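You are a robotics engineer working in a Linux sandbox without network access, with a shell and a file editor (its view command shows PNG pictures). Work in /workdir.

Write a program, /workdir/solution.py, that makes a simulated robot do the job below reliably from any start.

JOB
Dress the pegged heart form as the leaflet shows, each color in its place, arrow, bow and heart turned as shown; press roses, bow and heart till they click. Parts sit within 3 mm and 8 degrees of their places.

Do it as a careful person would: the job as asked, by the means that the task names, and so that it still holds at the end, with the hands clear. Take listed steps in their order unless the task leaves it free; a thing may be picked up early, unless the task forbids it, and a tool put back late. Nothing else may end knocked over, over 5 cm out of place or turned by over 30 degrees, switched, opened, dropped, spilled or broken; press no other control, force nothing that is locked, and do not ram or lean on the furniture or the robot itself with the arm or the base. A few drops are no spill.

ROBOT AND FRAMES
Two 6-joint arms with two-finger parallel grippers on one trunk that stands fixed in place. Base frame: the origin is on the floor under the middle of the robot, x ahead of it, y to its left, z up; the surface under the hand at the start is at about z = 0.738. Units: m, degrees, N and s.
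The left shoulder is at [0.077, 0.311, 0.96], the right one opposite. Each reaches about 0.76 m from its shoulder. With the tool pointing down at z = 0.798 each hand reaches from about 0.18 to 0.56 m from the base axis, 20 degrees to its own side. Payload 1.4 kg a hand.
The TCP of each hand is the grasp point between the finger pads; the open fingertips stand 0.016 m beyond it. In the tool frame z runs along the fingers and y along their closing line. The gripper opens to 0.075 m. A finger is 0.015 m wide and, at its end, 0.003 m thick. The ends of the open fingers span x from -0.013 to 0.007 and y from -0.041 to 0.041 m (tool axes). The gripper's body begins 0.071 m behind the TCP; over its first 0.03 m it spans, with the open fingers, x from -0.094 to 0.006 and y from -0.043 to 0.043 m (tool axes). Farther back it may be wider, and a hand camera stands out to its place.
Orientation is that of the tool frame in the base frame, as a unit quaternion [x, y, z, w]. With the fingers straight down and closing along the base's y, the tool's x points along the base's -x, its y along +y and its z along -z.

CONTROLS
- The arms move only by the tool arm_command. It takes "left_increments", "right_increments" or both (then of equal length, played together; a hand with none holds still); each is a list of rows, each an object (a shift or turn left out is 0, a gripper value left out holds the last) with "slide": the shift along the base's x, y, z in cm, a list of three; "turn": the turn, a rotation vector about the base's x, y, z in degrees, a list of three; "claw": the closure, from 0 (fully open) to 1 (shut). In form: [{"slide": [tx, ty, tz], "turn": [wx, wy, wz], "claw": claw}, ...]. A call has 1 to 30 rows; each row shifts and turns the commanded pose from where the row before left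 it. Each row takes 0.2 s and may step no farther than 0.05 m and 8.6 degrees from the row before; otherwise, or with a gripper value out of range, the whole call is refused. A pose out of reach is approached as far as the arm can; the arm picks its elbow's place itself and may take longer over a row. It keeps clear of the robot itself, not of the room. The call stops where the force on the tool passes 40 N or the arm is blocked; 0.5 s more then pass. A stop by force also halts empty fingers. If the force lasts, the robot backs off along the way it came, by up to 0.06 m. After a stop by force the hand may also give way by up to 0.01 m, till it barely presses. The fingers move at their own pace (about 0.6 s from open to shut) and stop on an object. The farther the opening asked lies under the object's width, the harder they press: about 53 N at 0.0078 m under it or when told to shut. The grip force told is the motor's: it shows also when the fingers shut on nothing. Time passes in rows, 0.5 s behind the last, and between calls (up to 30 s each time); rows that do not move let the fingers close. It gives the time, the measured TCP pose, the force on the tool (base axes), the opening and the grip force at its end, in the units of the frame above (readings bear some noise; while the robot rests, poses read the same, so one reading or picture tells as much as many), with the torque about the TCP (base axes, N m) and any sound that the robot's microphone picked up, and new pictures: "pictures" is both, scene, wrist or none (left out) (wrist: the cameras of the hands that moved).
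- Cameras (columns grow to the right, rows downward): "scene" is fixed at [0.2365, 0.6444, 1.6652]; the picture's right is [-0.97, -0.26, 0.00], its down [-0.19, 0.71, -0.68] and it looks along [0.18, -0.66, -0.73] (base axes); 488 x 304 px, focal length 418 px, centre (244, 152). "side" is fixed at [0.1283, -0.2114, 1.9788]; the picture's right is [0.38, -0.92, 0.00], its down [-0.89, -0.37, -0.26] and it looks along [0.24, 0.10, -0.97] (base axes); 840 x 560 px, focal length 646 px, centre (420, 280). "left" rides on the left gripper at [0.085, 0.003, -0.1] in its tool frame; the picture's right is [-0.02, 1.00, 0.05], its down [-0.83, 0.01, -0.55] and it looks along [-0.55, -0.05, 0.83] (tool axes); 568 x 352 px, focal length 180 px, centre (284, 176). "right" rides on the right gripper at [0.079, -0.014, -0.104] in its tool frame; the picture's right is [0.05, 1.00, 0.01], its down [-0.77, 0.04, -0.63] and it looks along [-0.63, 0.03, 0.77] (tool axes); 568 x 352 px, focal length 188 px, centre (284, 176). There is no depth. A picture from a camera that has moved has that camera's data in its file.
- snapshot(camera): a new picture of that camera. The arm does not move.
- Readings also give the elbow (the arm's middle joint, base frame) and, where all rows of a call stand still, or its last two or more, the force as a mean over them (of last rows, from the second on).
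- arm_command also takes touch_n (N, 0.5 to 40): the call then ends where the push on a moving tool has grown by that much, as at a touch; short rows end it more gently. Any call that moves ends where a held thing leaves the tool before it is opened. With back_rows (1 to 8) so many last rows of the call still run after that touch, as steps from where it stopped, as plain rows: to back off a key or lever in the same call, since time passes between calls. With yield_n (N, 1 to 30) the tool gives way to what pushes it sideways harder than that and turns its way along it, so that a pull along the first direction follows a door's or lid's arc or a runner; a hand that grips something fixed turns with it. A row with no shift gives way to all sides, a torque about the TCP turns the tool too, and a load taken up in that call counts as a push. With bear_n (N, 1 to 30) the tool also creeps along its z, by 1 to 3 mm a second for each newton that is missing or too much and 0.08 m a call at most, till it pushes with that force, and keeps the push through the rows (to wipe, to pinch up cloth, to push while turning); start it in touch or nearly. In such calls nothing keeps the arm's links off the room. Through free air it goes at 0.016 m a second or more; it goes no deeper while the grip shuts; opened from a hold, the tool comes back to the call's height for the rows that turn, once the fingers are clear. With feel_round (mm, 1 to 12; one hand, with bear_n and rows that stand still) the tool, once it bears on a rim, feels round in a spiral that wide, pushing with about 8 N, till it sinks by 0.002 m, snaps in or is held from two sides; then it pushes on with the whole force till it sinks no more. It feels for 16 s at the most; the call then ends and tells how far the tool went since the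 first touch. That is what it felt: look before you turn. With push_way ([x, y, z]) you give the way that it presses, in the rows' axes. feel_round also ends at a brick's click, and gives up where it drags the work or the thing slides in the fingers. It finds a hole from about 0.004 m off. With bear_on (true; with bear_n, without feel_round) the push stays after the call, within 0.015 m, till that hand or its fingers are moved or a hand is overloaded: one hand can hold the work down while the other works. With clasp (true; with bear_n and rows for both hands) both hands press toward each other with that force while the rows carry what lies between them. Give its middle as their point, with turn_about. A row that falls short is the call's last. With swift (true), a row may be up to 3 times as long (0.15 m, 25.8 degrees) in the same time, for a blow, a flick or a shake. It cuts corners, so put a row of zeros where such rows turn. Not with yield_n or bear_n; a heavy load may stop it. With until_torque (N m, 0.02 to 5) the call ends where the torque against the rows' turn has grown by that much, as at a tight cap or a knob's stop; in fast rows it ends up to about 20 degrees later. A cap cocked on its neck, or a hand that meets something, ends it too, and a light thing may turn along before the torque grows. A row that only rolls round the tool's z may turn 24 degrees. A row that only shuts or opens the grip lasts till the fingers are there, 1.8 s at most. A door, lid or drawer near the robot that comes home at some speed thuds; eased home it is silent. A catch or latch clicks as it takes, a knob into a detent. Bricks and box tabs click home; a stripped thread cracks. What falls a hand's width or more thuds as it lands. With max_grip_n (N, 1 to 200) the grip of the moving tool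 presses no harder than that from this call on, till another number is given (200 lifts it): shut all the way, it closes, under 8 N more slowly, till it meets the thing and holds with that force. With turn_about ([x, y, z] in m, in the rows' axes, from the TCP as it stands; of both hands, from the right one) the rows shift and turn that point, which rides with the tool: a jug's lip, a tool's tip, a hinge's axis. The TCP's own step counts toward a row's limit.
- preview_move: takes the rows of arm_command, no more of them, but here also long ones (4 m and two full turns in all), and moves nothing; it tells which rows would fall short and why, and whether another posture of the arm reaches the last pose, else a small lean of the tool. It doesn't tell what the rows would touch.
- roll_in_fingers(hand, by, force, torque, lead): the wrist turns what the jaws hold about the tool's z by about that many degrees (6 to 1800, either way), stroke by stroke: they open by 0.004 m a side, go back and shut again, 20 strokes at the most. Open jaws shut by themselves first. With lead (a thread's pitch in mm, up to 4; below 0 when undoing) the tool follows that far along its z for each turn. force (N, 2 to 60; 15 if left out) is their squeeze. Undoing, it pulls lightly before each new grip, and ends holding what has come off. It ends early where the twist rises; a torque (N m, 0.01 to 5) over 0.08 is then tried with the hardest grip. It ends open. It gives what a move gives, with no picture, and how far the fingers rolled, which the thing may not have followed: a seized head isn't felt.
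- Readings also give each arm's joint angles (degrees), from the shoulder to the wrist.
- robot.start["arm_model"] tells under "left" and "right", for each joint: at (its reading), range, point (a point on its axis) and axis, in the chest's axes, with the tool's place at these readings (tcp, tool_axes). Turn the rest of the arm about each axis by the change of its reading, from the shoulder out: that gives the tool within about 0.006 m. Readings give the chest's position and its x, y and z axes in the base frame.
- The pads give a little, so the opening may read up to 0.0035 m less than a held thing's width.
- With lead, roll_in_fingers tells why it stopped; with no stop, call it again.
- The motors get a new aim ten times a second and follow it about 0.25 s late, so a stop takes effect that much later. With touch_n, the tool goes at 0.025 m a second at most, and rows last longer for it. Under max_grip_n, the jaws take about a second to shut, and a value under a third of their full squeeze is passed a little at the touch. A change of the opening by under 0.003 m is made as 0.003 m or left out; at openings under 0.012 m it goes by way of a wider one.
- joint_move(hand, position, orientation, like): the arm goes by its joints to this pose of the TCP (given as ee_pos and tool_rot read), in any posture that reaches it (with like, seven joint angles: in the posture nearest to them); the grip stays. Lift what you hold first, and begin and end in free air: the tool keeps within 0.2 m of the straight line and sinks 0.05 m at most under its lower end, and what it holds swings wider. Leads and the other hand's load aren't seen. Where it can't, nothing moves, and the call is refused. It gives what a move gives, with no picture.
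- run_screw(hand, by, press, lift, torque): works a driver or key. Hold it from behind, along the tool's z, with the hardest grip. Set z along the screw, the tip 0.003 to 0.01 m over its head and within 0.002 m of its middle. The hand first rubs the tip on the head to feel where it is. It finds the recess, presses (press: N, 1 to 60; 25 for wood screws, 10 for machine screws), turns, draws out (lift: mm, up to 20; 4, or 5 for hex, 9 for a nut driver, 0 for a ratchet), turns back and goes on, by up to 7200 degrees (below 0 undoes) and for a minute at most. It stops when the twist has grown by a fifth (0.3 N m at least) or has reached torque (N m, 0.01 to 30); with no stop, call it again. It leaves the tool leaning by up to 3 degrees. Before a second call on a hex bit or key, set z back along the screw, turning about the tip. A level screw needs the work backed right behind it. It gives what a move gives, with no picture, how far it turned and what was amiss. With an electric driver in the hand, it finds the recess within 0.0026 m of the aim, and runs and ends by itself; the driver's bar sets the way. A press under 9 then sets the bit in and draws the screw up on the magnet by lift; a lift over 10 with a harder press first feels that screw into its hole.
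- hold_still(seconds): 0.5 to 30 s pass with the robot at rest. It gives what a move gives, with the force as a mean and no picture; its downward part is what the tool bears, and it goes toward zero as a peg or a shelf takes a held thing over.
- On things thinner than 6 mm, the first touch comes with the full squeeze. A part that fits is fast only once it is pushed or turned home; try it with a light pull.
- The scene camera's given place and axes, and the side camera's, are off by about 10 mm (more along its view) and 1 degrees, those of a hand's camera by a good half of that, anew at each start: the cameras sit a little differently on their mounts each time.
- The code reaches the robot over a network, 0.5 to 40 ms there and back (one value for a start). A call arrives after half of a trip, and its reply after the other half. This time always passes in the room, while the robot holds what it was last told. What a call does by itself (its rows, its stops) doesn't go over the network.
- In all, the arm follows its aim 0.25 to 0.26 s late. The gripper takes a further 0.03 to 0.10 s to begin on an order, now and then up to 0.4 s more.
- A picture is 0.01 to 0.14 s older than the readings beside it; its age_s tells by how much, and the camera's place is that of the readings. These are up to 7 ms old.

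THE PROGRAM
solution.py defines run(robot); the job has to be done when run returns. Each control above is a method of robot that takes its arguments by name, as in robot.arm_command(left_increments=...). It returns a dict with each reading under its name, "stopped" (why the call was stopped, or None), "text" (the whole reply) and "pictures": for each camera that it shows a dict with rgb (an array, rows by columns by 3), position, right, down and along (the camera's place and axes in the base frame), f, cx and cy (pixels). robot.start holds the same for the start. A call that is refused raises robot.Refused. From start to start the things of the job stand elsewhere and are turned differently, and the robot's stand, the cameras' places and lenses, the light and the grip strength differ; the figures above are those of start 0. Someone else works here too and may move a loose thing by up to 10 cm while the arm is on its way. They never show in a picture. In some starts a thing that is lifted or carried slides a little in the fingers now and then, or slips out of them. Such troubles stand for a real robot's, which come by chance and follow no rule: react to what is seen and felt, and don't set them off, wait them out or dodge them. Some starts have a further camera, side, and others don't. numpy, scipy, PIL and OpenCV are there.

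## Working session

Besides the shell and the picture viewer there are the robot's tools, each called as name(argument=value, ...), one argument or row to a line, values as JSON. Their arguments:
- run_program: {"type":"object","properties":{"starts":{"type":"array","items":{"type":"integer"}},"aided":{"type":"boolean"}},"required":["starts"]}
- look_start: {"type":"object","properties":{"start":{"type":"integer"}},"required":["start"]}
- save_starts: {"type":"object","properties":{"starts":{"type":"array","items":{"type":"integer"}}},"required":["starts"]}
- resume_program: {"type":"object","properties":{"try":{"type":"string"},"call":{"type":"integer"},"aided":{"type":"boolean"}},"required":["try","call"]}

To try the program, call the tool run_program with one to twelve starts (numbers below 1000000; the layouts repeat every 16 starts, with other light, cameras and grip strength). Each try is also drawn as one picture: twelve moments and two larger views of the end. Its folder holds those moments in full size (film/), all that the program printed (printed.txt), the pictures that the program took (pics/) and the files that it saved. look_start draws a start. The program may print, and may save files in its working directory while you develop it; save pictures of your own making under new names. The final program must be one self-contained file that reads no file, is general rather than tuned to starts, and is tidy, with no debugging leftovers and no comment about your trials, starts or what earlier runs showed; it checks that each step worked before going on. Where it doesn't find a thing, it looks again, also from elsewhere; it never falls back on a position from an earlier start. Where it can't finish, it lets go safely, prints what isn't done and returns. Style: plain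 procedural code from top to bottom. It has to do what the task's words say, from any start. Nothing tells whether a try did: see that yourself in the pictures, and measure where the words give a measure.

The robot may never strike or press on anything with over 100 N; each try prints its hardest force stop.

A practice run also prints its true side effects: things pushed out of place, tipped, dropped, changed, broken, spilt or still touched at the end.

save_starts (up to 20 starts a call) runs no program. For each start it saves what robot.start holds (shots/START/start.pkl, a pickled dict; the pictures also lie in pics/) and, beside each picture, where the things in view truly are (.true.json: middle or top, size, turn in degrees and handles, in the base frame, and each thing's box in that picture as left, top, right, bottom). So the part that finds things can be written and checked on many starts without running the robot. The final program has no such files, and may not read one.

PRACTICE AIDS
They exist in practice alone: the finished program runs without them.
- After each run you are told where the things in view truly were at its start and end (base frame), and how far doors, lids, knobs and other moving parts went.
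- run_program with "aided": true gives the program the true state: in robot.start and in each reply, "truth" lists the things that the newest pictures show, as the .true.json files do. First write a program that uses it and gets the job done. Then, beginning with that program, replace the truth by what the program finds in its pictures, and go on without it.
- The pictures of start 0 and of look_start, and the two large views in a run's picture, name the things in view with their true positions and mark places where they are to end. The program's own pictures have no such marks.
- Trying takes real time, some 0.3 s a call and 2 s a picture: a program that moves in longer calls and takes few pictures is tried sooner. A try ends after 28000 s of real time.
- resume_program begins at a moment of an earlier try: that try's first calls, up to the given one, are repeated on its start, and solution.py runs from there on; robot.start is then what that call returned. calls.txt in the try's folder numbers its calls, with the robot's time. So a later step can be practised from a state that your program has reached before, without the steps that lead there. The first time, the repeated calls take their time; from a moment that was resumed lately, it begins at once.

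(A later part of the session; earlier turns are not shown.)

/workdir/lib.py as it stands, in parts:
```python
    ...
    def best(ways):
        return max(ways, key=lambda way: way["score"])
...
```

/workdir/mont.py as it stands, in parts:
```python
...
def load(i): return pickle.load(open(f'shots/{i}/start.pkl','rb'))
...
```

View /workdir/runs/053_start8012/film.png

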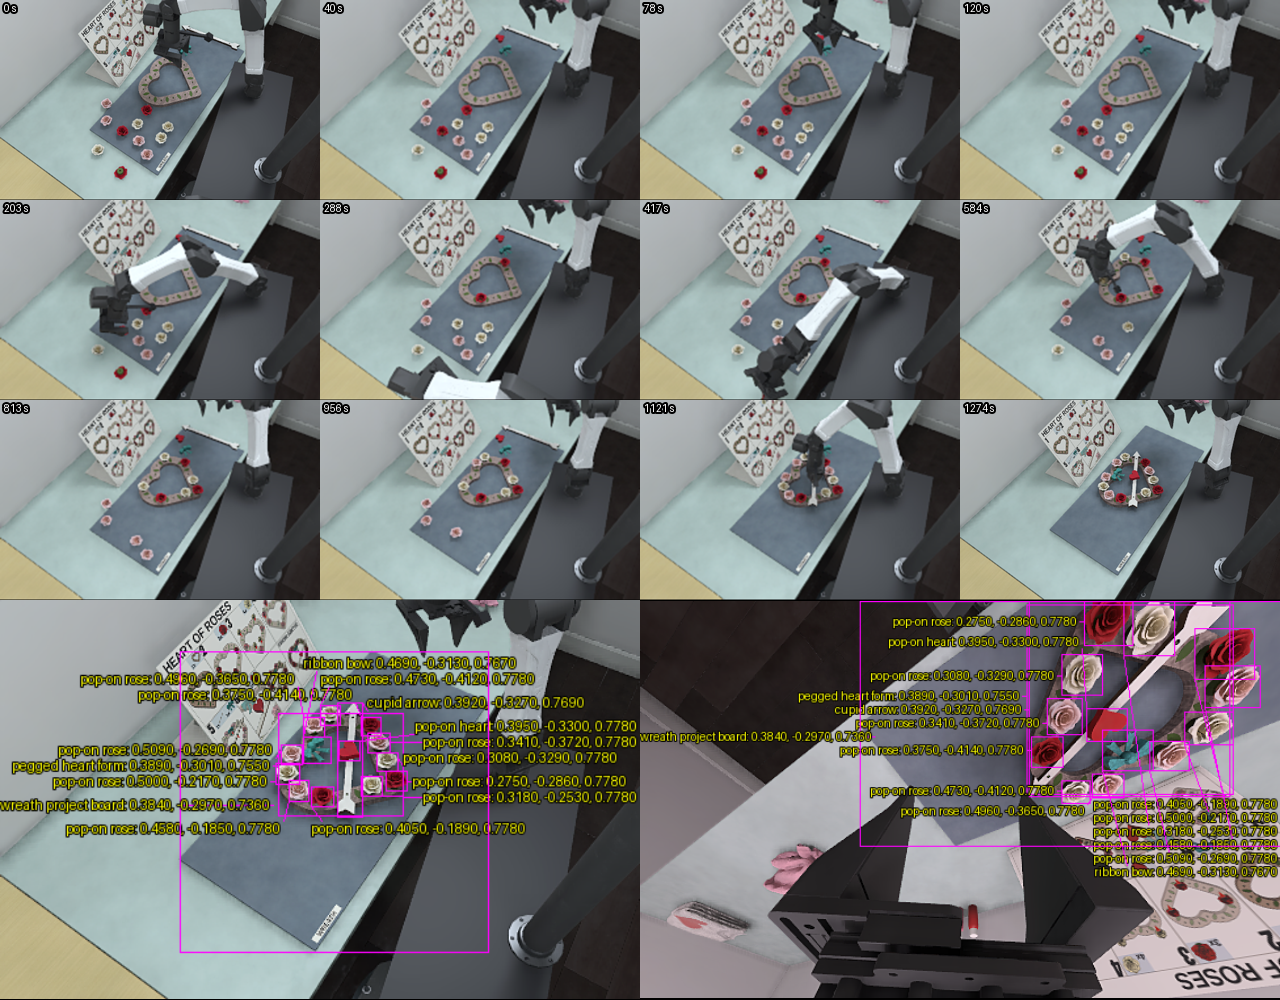

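```bash
cd /workdir && ls runs/053_start8012/pics | tail -14; grep -n -i "stop\|thud" runs/052_start8002/calls.txt runs/053_start8012/calls.txt | cut -c1-260 | head; tail -3 runs/052_start8002/calls.txt | cut -c1-250; cat runs/05[23]_*/printed.txt | sort | uniq -c; sed -n 1,91p src/15_shapes.py
```

```text
643_right.json
643_right.png
658_right.json
658_right.png
660_right.json
660_right.png
662_right.json
662_right.png
664_right.json
664_right.png
666_right.json
666_right.png
668_right.json
668_right.png
432 887.7 s arm_command
433 889.5 s joint_move
434 894.0 s arm_command
     16 The form is dressed.
      1 Trying again: stopped in row 6 (right hand): the held thing left the tool; the commanded pose is now the measured one
      1 Trying again: stopped in row 8 (right hand): the held thing left the tool; the commanded pose is now the measured one

# ---------------------------------------------------------------- the kit

# The form's frame lies in its top face, with y from the tip to the lobes. Leaves (x, y, slant) and pegs
# run anticlockwise from the tip.
RIGHT_LEAVES = np.array([[20.1, -100.6, -31.3], [60.3, -60.4, -59.2], [99.9, -19.5, -29.6], [125.2, 28.2, -26.5],
                         [117.4, 79.4, 43.6], [77.2, 112.1, 58.0], [25.5, 109.5, -52.4]])
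LEAVES = np.vstack([RIGHT_LEAVES, RIGHT_LEAVES[::-1] * [-1, 1, -1]])
RIGHT_PEGS = np.array([[0, -120.6], [40.2, -80.4], [80.4, -40.2], [119.3, 1.1], [131.2, 55.3], [103.6, 103.5],
                       [50.8, 120.8], [0, 98.4]])
PEGS = np.vstack([RIGHT_PEGS, RIGHT_PEGS[6:0:-1] * [-1, 1]])
PEG_RADIUS, PEG_TOP, FORM_HEIGHT = 2.5, 9.2, 20
LOBE_CENTRE, LOBE_RADIUS, HALF_BAND = np.array([54.9, 43.4]), 77.1, 22.0


def band_line(offset, sweep=115, length=0.98):
    """Points and outward normals along the form's band, that far outside its middle line."""
    angles = np.linspace(-45, sweep, 16) * DEG
    normals = np.c_[np.cos(angles), np.sin(angles)]
    points = LOBE_CENTRE + normals * (LOBE_RADIUS + offset)
    run = np.linspace(0.05, length, 14)[:, None] * (LOBE_CENTRE[0] + LOBE_RADIUS * normals[0, 0])
    points, normals = np.vstack([points, points[0] - run]), np.vstack([normals, normals[0] + 0 * run])
    return np.vstack([points, points * [-1, 1]]), np.vstack([normals, normals * [-1, 1]])


def form_edges():
    """The edges in the form's top face: for each kind its map's name, points and outward normals."""
    t = np.linspace(-0.75, 0.75, 6)
    points, normals = [], []
    for (x, y, slant), side in itertools.product(LEAVES, (1, -1)):
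        turn = spin(2, slant * DEG)[:2, :2]
        points.append(np.c_[16.5 * t, side * 7 * (1 - t * t)] @ turn.T + [x, y])
        normals.append(unit(np.c_[14 * t / 16.5, side + 0 * t]) @ turn.T)
    outer, inner = band_line(HALF_BAND), band_line(-HALF_BAND, 125, 0.85)
    return [("green", layers(np.vstack(points), 0), layers(np.vstack(normals), 0)),
            ("warm", layers(np.vstack([outer[0], inner[0]]), 0), layers(np.vstack([outer[1], -inner[1]]), 0))]


FORM_EDGES, BAND = form_edges(), layers(band_line(HALF_BAND)[0], 0, -FORM_HEIGHT)

# A part's frame lies in its bottom face, at its hole; the arrow's lies under its peg, with x toward the head.
# Its shape is a list of convex pieces, each with the name of the map in which it stands out.
HEART_LOBE = np.array([[6, -15.3], [21.9, 0.3], [24.8, 6.4], [25.5, 9.7], [25.2, 13.1], [24, 16.3], [22, 19.2],
                       [19.2, 21.4], [16, 22.7], [12.5, 22.9], [9.2, 22.1], [6.2, 20.5], [3.8, 18.4], [2, 15.8],
                       [0, 9.7], [0, -15.3]])
BOW_LOOP = np.array([[9.9, 5.3], [28.3, 6.6], [32.6, 2.7], [34.4, -11.7], [29.2, -18.2], [7.8, -4.8]])
BOW_TAIL = np.array([[9.1, -7.5], [25.1, -39.9], [16.7, -36.5], [13.2, -44.5], [2.1, -11.4]])
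FEATHER = np.array([[-156.4, 0], [-168.3, 19.4], [-139.7, 19.4], [-127.8, 8.2], [-127.8, 0]])
SHAFT = np.linspace(-127.8, 132.2, 9)
ARROW_TOP, ARROW_PEG_TOP, ARROW_HOLES = 11.7, 6.7, np.array([[116.0, 0], [-116.0, 0]])
BLOOM_WIDTH, BLOOM_HEIGHT, SOCKET_WIDTH, SOCKET_HEIGHT = 44, 27, 23, 5
MIDDLES = {"rose": BLOOM_HEIGHT, "heart": 7.5, "bow": 9, "arrow": 0}
SIDE_LEANS = {"rose": 62 * DEG, "heart": 90 * DEG, "bow": 0, "arrow": 0}
HEART_ON_EDGE = [spin(0, 90 * DEG) @ spin(2, turn * DEG) for turn in (46.6, -46.6, 180)]
ROSE_TILTS = {0: 0.0, 30: 0.25, 62: 0.15, 98: 0.25, 148: 0.15, 180: 0.15}    # how a rose may lie, each with a penalty
SHAPES = {
    "rose": [("dark green", turned((11.5, 0), (11.5, 14.1))),
             ("pale", turned((11.5, 14.1), (22.5, 27), (17.6, 33), (7, 38)))],
    "heart": [("red", layers(outline, 0, 15))
              for outline in (HEART_LOBE, HEART_LOBE * [-1, 1], [[6, -15.3], [-6, -15.3], [0, -22.9], [0, 0]])],
    "bow": [("teal", turned((8.6, 0), (10.5, 12), (9.9, 17), (7, 21.5)))]
    + [("teal", layers(BOW_LOOP * [side, 1], 0.4, 16.8)) for side in (1, -1)]
    + [("teal", layers(BOW_TAIL[corners] * [side, 1], 1.8, 2.6))
       for side in (1, -1) for corners in ([0, 1, 2, 4], [0, 2, 3, 4])],
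    "arrow": [("pale", layers([[a, 8.2], [b, 8.2], [a, -8.2], [b, -8.2]], ARROW_TOP)) for a, b in zip(SHAFT, SHAFT[1:])]
    + [("pale", layers(outline, ARROW_TOP))
       for outline in (FEATHER, FEATHER * [1, -1], [[132.2, 20.2], [132.2, -20.2], [168.2, 0]])]
    + [("dark", layers(circle(2.8, hole), ARROW_TOP + 0.01)) for hole in ARROW_HOLES]}
MATERIALS = {"red rose": "red", "pink rose": "pale", "cream rose": "pale",
             "heart": "red", "bow": "teal", "arrow": "pale"}

# The room that a part takes, as round-ended bars: the two ends, the radius, bottom and top.
BULK = {"rose": [((0, 0), (0, 0), 12, 0, 38), ((0, 0), (0, 0), 18, 16, 36), ((0, 0), (0, 0), 22.5, 22, 33)],
        "heart": [((-12, 10), (12, 10), 13.5, 0, 15), ((0, -11), (0, 0), 12, 0, 15)],
        "bow": [((-22, -5), (22, -5), 13, 0, 17), ((0, 0), (0, 0), 10.5, 0, 22), ((-13, -32), (13, -32), 12, 0, 2.5)],
        "arrow": [((-160, 0), (160, 0), 8.2, 0, 12), ((-152, 0), (-143, 0), 22, 0, 12), ((142, 0), (142, 0), 21, 0, 12),
                  ((0, 0), (0, 0), 2.5, 0, 21)],
        "form": [(a, b, HALF_BAND, -FORM_HEIGHT, 0) for a, b in zip(PEGS, np.roll(PEGS, 1, 0))]
        + [(peg, peg, PEG_RADIUS, 0, PEG_TOP) for peg in PEGS]}

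LEVEL = 5 * DEG    # a part that leans more is laid down anew before it goes on the form
TABLE_HEIGHT, BOARD_THICKNESS = 0.738, 8.7 * MM    # the first is only a guess to begin the measuring with
LEAFLET_WIDTH, LEAFLET_HEIGHT, LEAFLET_LEAN = 0.4, 0.3, 25 * DEG

# The leaflet's steps: which part goes where in the form's frame (x, y, z in mm, turn).
ARROW_RUN, ARROW_MIDDLE = PEGS[4] - PEGS[12], (PEGS[4] + PEGS[12]) / 2
STEPS = [(colour + " rose", (*PEGS[peg], 0, 0))
         for colour, pegs in (("red", (3, 11, 0)), ("cream", (5, 9, 1, 13)), ("pink", (6, 8, 2, 10))) for peg in pegs]
STEPS += [("arrow", (*ARROW_MIDDLE, 0, np.arctan2(ARROW_RUN[1], ARROW_RUN[0]))), ("bow", (*PEGS[7], 0, 0)),
          ("heart", (*ARROW_MIDDLE, ARROW_TOP, 0))]
```

```bash
cd /workdir && cat > q106.py <<'EOF'
import json,glob,numpy as np,cv2,os
F={8000:(.438,-.224,.761,-105),8001:(.485,-.19,.764,-89),8002:(.45,-.314,.763,-98),8003:(.356,-.091,.764,-89),8004:(.383,-.168,.759,-99),8005:(.467,-.124,.762,-91),8006:(.466,-.09,.757,-93),8007:(.479,-.227,.761,-83),
8008:(.49,.018,.767,-47),8009:(.369,-.328,.754,-101),8010:(.385,-.205,.758,-66),8011:(.446,-.142,.766,-80),8012:(.389,-.301,.755,-98),8013:(.328,-.306,.759,-122),8014:(.409,-.126,.761,-90),8015:(.47,-.181,.772,-75)}
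tiles=[]
for s,(x,y,z,a) in F.items():
    d=glob.glob(f'runs/05[23]_start{s}')[0]
    js=sorted([j for j in glob.glob(d+'/pics/*.json') if ('left' in j or 'right' in j) and 'true' not in j],key=lambda j:int(os.path.basename(j).split('_')[0]))[-5:]
    N=380;u,v=np.meshgrid(np.linspace(-.185,.185,N),np.linspace(.185,-.185,N));c,n=np.cos(np.radians(a)),np.sin(np.radians(a))
    P=np.dstack([x+c*u-n*v,y+n*u+c*v,0*u+z+.032]);best=None
    for j in js:
        k=json.load(open(j));Q=P-np.array(k['position']);Z=Q@np.array(k['along'])
        U=k['cx']+k['f']*(Q@np.array(k['right']))/Z;V=k['cy']+k['f']*(Q@np.array(k['down']))/Z
        im=cv2.imread(j[:-4]+'png');o=cv2.remap(im,U.astype('f4'),V.astype('f4'),cv2.INTER_CUBIC)
        m=(u*u+v*v<.16**2);sc=(o.max(2)>55)[m].mean()-.6*np.hypot(k['position'][0]-x,k['position'][1]-y)
        if best is None or sc>best[0]:best=(sc,o)
    o=best[1];cv2.putText(o,str(s),(5,20),0,.6,(0,255,255),2);tiles.append(o)
cv2.imwrite('v/ends16.png',np.vstack([np.hstack(tiles[i:i+4]) for i in range(0,16,4)]))
EOF
python3 q106.py; ls runs/052_start8002/pics | grep -c png; ls runs/053_start8012/pics | grep "scene.png" | tr '\n' ' '
```

```text
164
000_scene.png 
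```

View /workdir/v/ends16.png

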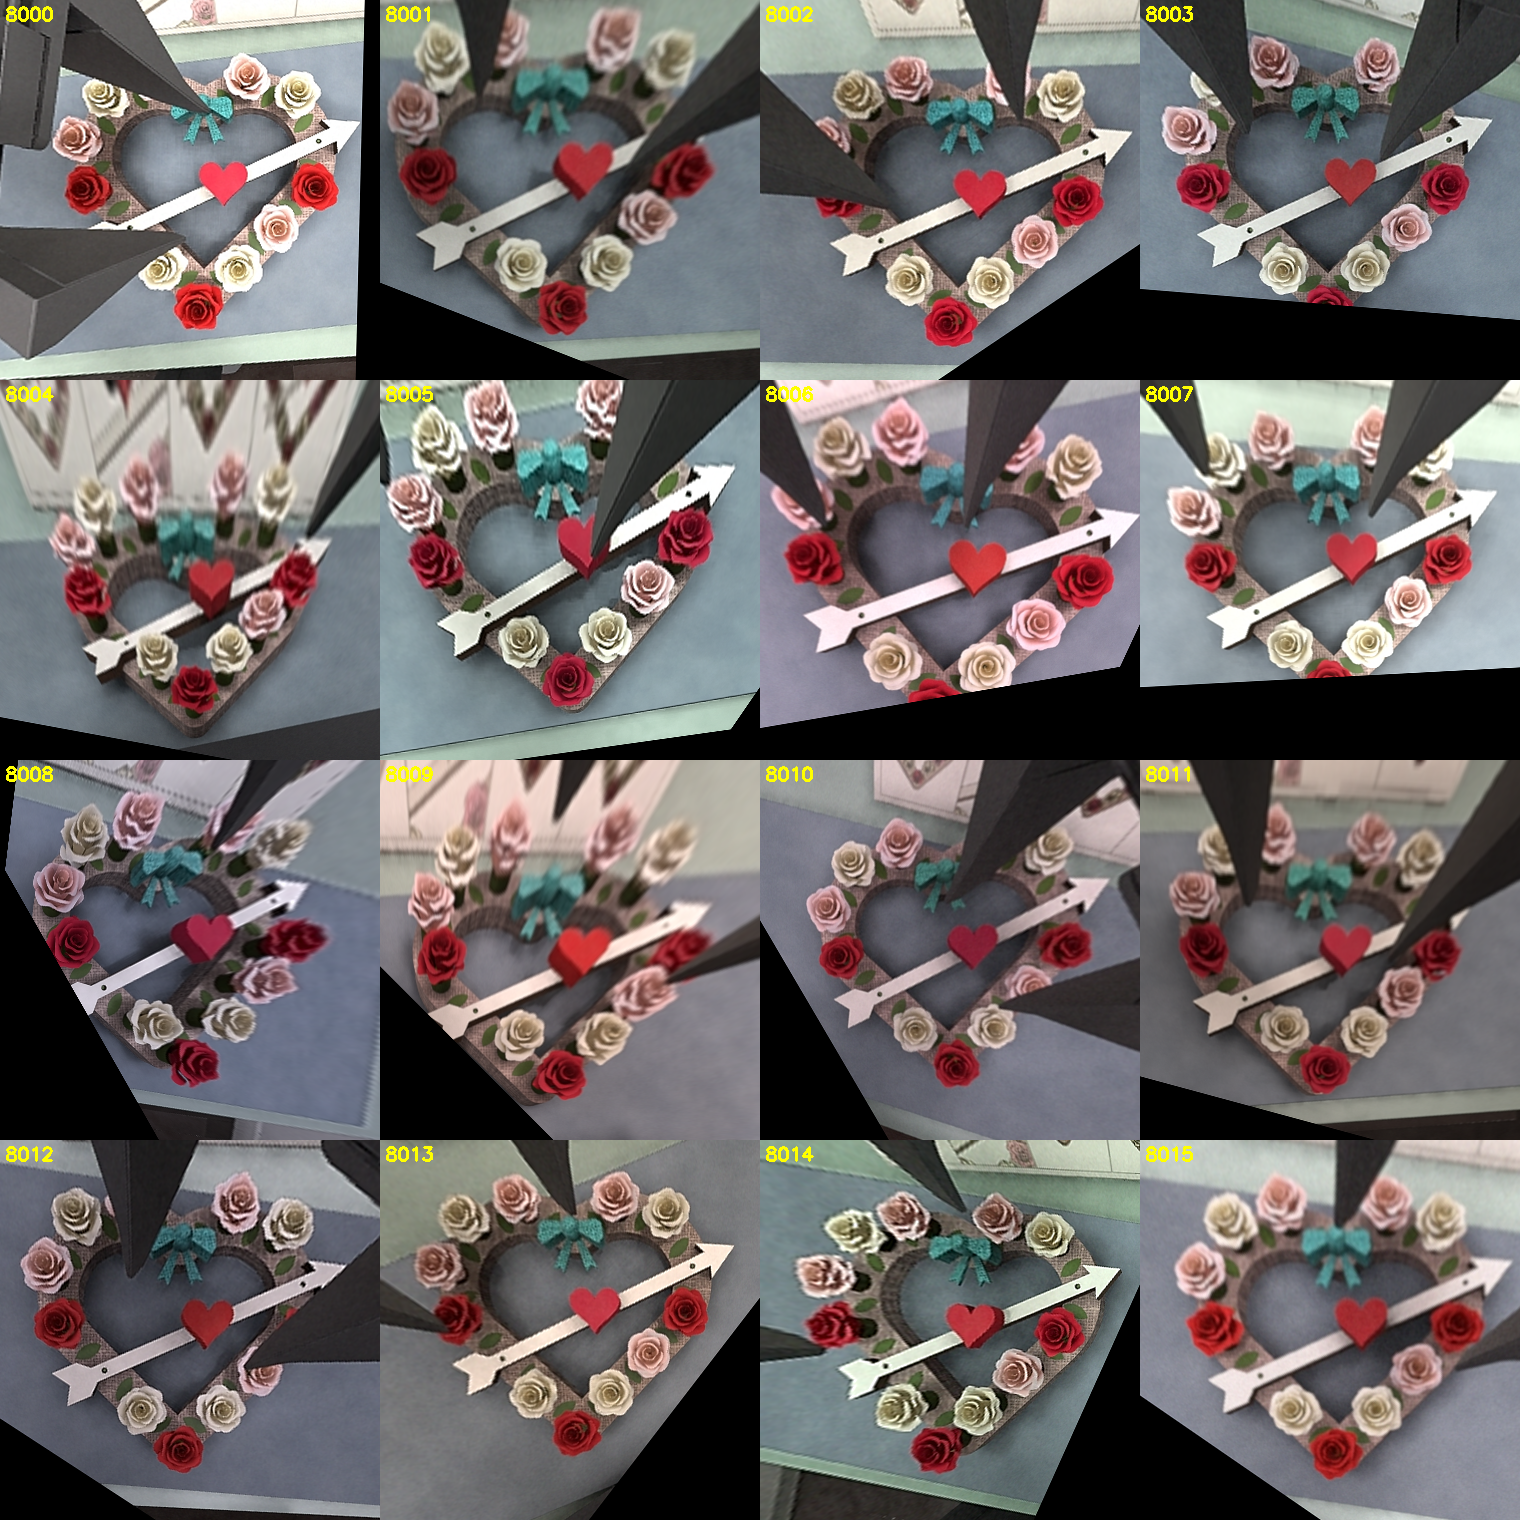

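```bash
cd /workdir && md5sum solution.py final_v12.py runs/05[23]_*/solution.py | awk '{print $1}' | uniq -c; python3 lint.py; grep -n "^import\|^from\|open(\|print(\|truth\|pickle" solution.py; grep -n -i "#.*\(trial\|start [0-9]\|run [0-9]\|earlier\)" solution.py
cat > q107.py <<'EOF'
import json,glob,numpy as np,cv2,os,pickle
import lib as L
src=open('q106.py').read().split('tiles=[]')[0];exec(src)
tiles=[]
for s in (8000,8002,8004,8009,8012,8014):
    x,y,z,a=F[s];d=glob.glob(f'runs/05[23]_start{s}')[0]
    fw=np.array([-np.sin(np.radians(a)),np.cos(np.radians(a)),0]);rt=np.array([fw[1],-fw[0],0]);up=fw*np.sin(.436)+[0,0,np.cos(.436)]
    u,v=np.meshgrid(np.linspace(-.27,.27,720),np.linspace(.34,-.02,480));o=np.array([x,y,z-.03])+.2*fw
    P=o+u[...,None]*rt+v[...,None]*up;best=None
    for j in glob.glob(d+'/pics/*.json'):
        if 'true' in j:continue
        k=json.load(open(j));Q=P[::8,::8]-np.array(k['position']);Z=Q@np.array(k['along'])
        if Z.min()<.02:continue
        U=k['cx']+k['f']*(Q@np.array(k['right']))/Z;V=k['cy']+k['f']*(Q@np.array(k['down']))/Z
        im=cv2.imread(j[:-4]+'png');t=cv2.remap(im,U.astype('f4'),V.astype('f4'),1)
        J=np.abs(np.gradient(U,axis=0)*np.gradient(V,axis=1)-np.gradient(U,axis=1)*np.gradient(V,axis=0))
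        sc=((t.max(2)>80)*J**.25)[5:-5,10:-10].mean()
        if best is None or sc>best[0]:best=(sc,k,im)
    _,k,im=best;Q=P-np.array(k['position']);Z=Q@np.array(k['along'])
    t=cv2.remap(im,(k['cx']+k['f']*(Q@np.array(k['right']))/Z).astype('f4'),(k['cy']+k['f']*(Q@np.array(k['down']))/Z).astype('f4'),cv2.INTER_CUBIC)
    cv2.putText(t,str(s),(5,20),0,.6,(0,255,255),2);tiles.append(t)
cv2.imwrite('v/leaflets6.png',np.vstack([np.hstack(tiles[i:i+2]) for i in range(0,6,2)]))
EOF
python3 q107.py
```

```text
     18 fbd9f180766ac5c028eebb1c418ed229
2233 lines; max len 120
[]
unused []
undefined set()
6:import itertools
8:import cv2
9:import numpy as np
10:from scipy.optimize import least_squares, linprog
11:from scipy.spatial.transform import Rotation
1227:def footprint(outlines, corner=CORNER, cells=CELLS, margin=0.0):
1240:        inside, near, far = (footprint([outline @ spin(2, yaw).T for outline in outlines], -half * CELL,
1256:def form_footprint(world, margin):
1257:    return footprint([carry(world["form"], BAND * world["scale"] * MM)], margin=margin)
1262:    area, form = cv2.morphologyEx(np.uint8(image > 0.5), cv2.MORPH_OPEN, np.ones((5, 5))), form_footprint(world, 0)
1274:    scores, turns = match_outline(np.where(form_footprint(world, 0.015), 0, 1 - ground), [foot],
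1276:    scores *= footprint([carry(world["form"], box((-0.3, 0.3), (0.1, 0.4), (0,)))])
1401:    image = np.where(form_footprint(world, 0), np.max(images, 0), images[0])
1413:    scores *= (footprint([world["table outline"]], margin=0.01) & footprint([world["board outline"]], margin=0.3)
1414:               & ~footprint(taken, margin=0.005))
1487:    scores *= footprint([world["form"][None, :3, 3]], margin=0.15)
2204:            print("Trying again:", mishap)
2219:            print("Held up:", mishap)
2233:    print("Not done: " + ", ".join(undone) if undone else "The form is dressed.")
```

View /workdir/v/leaflets6.png

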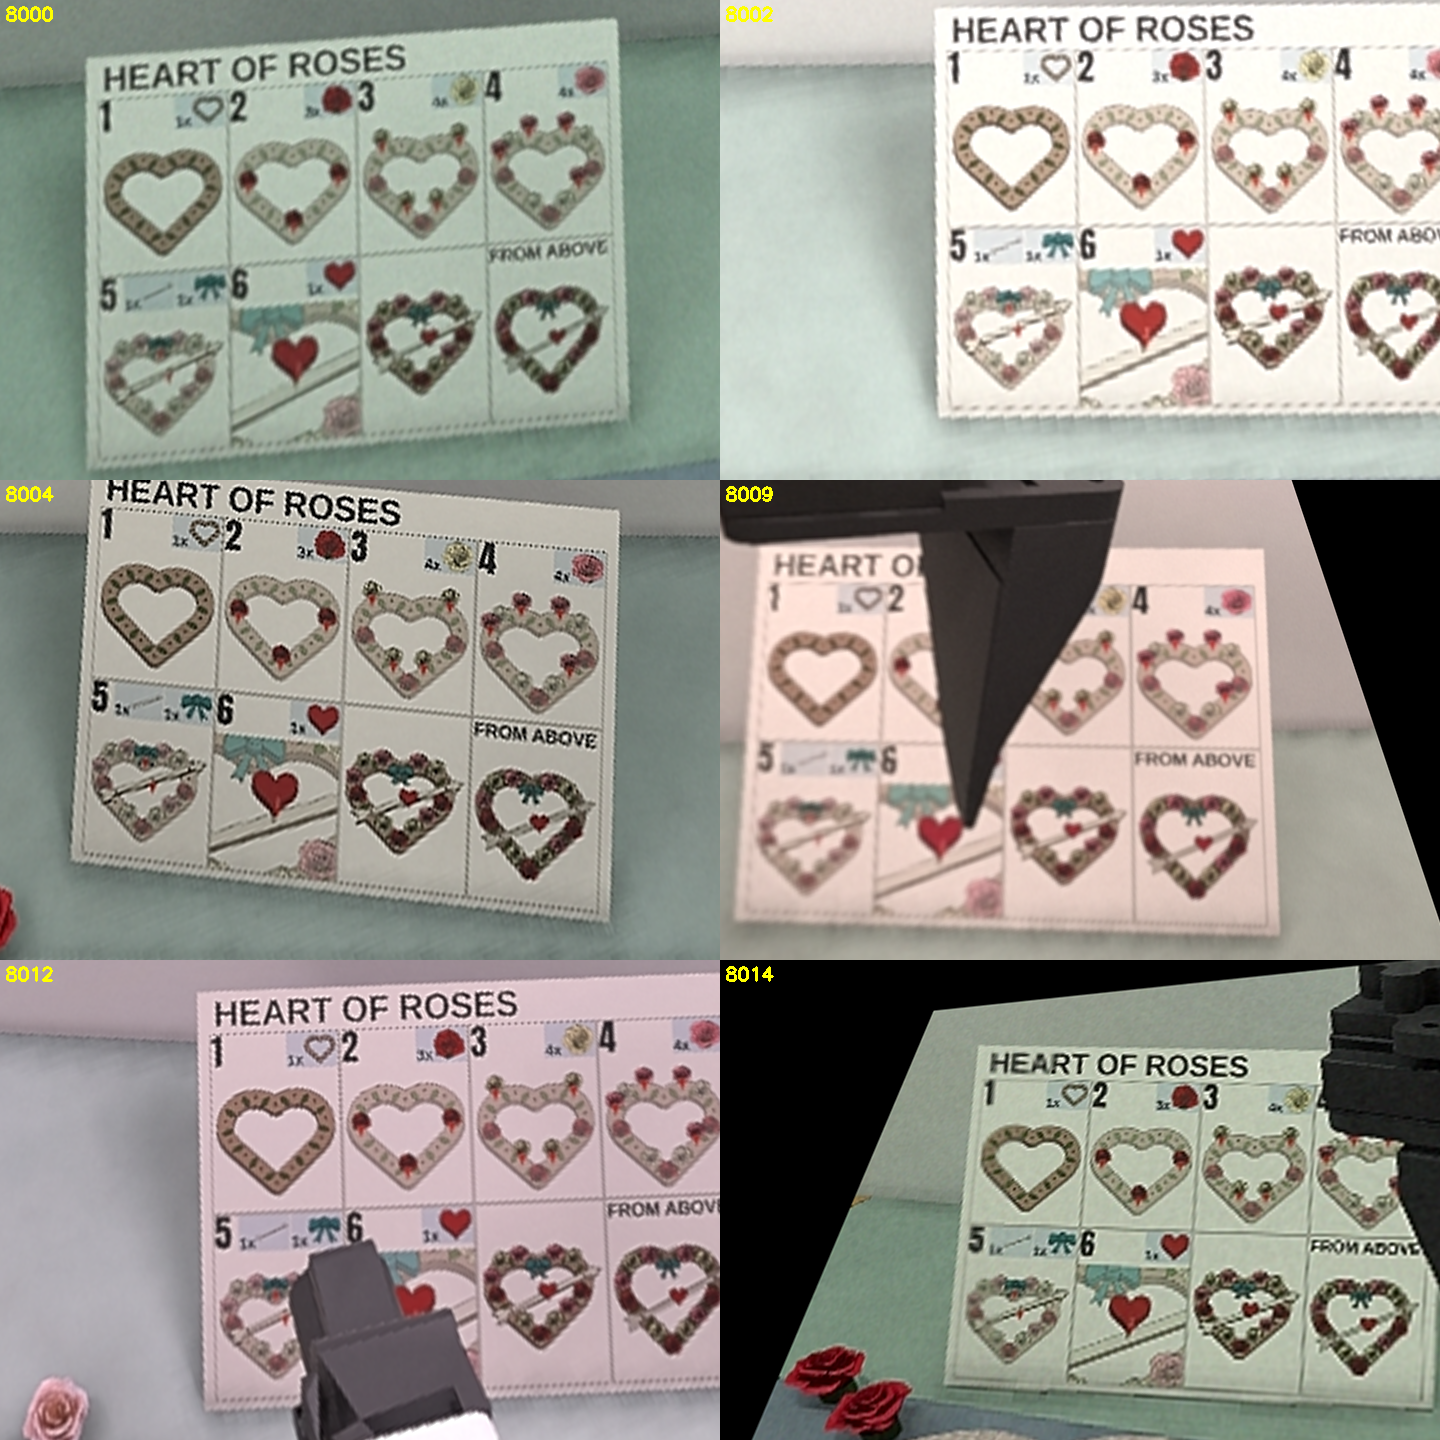

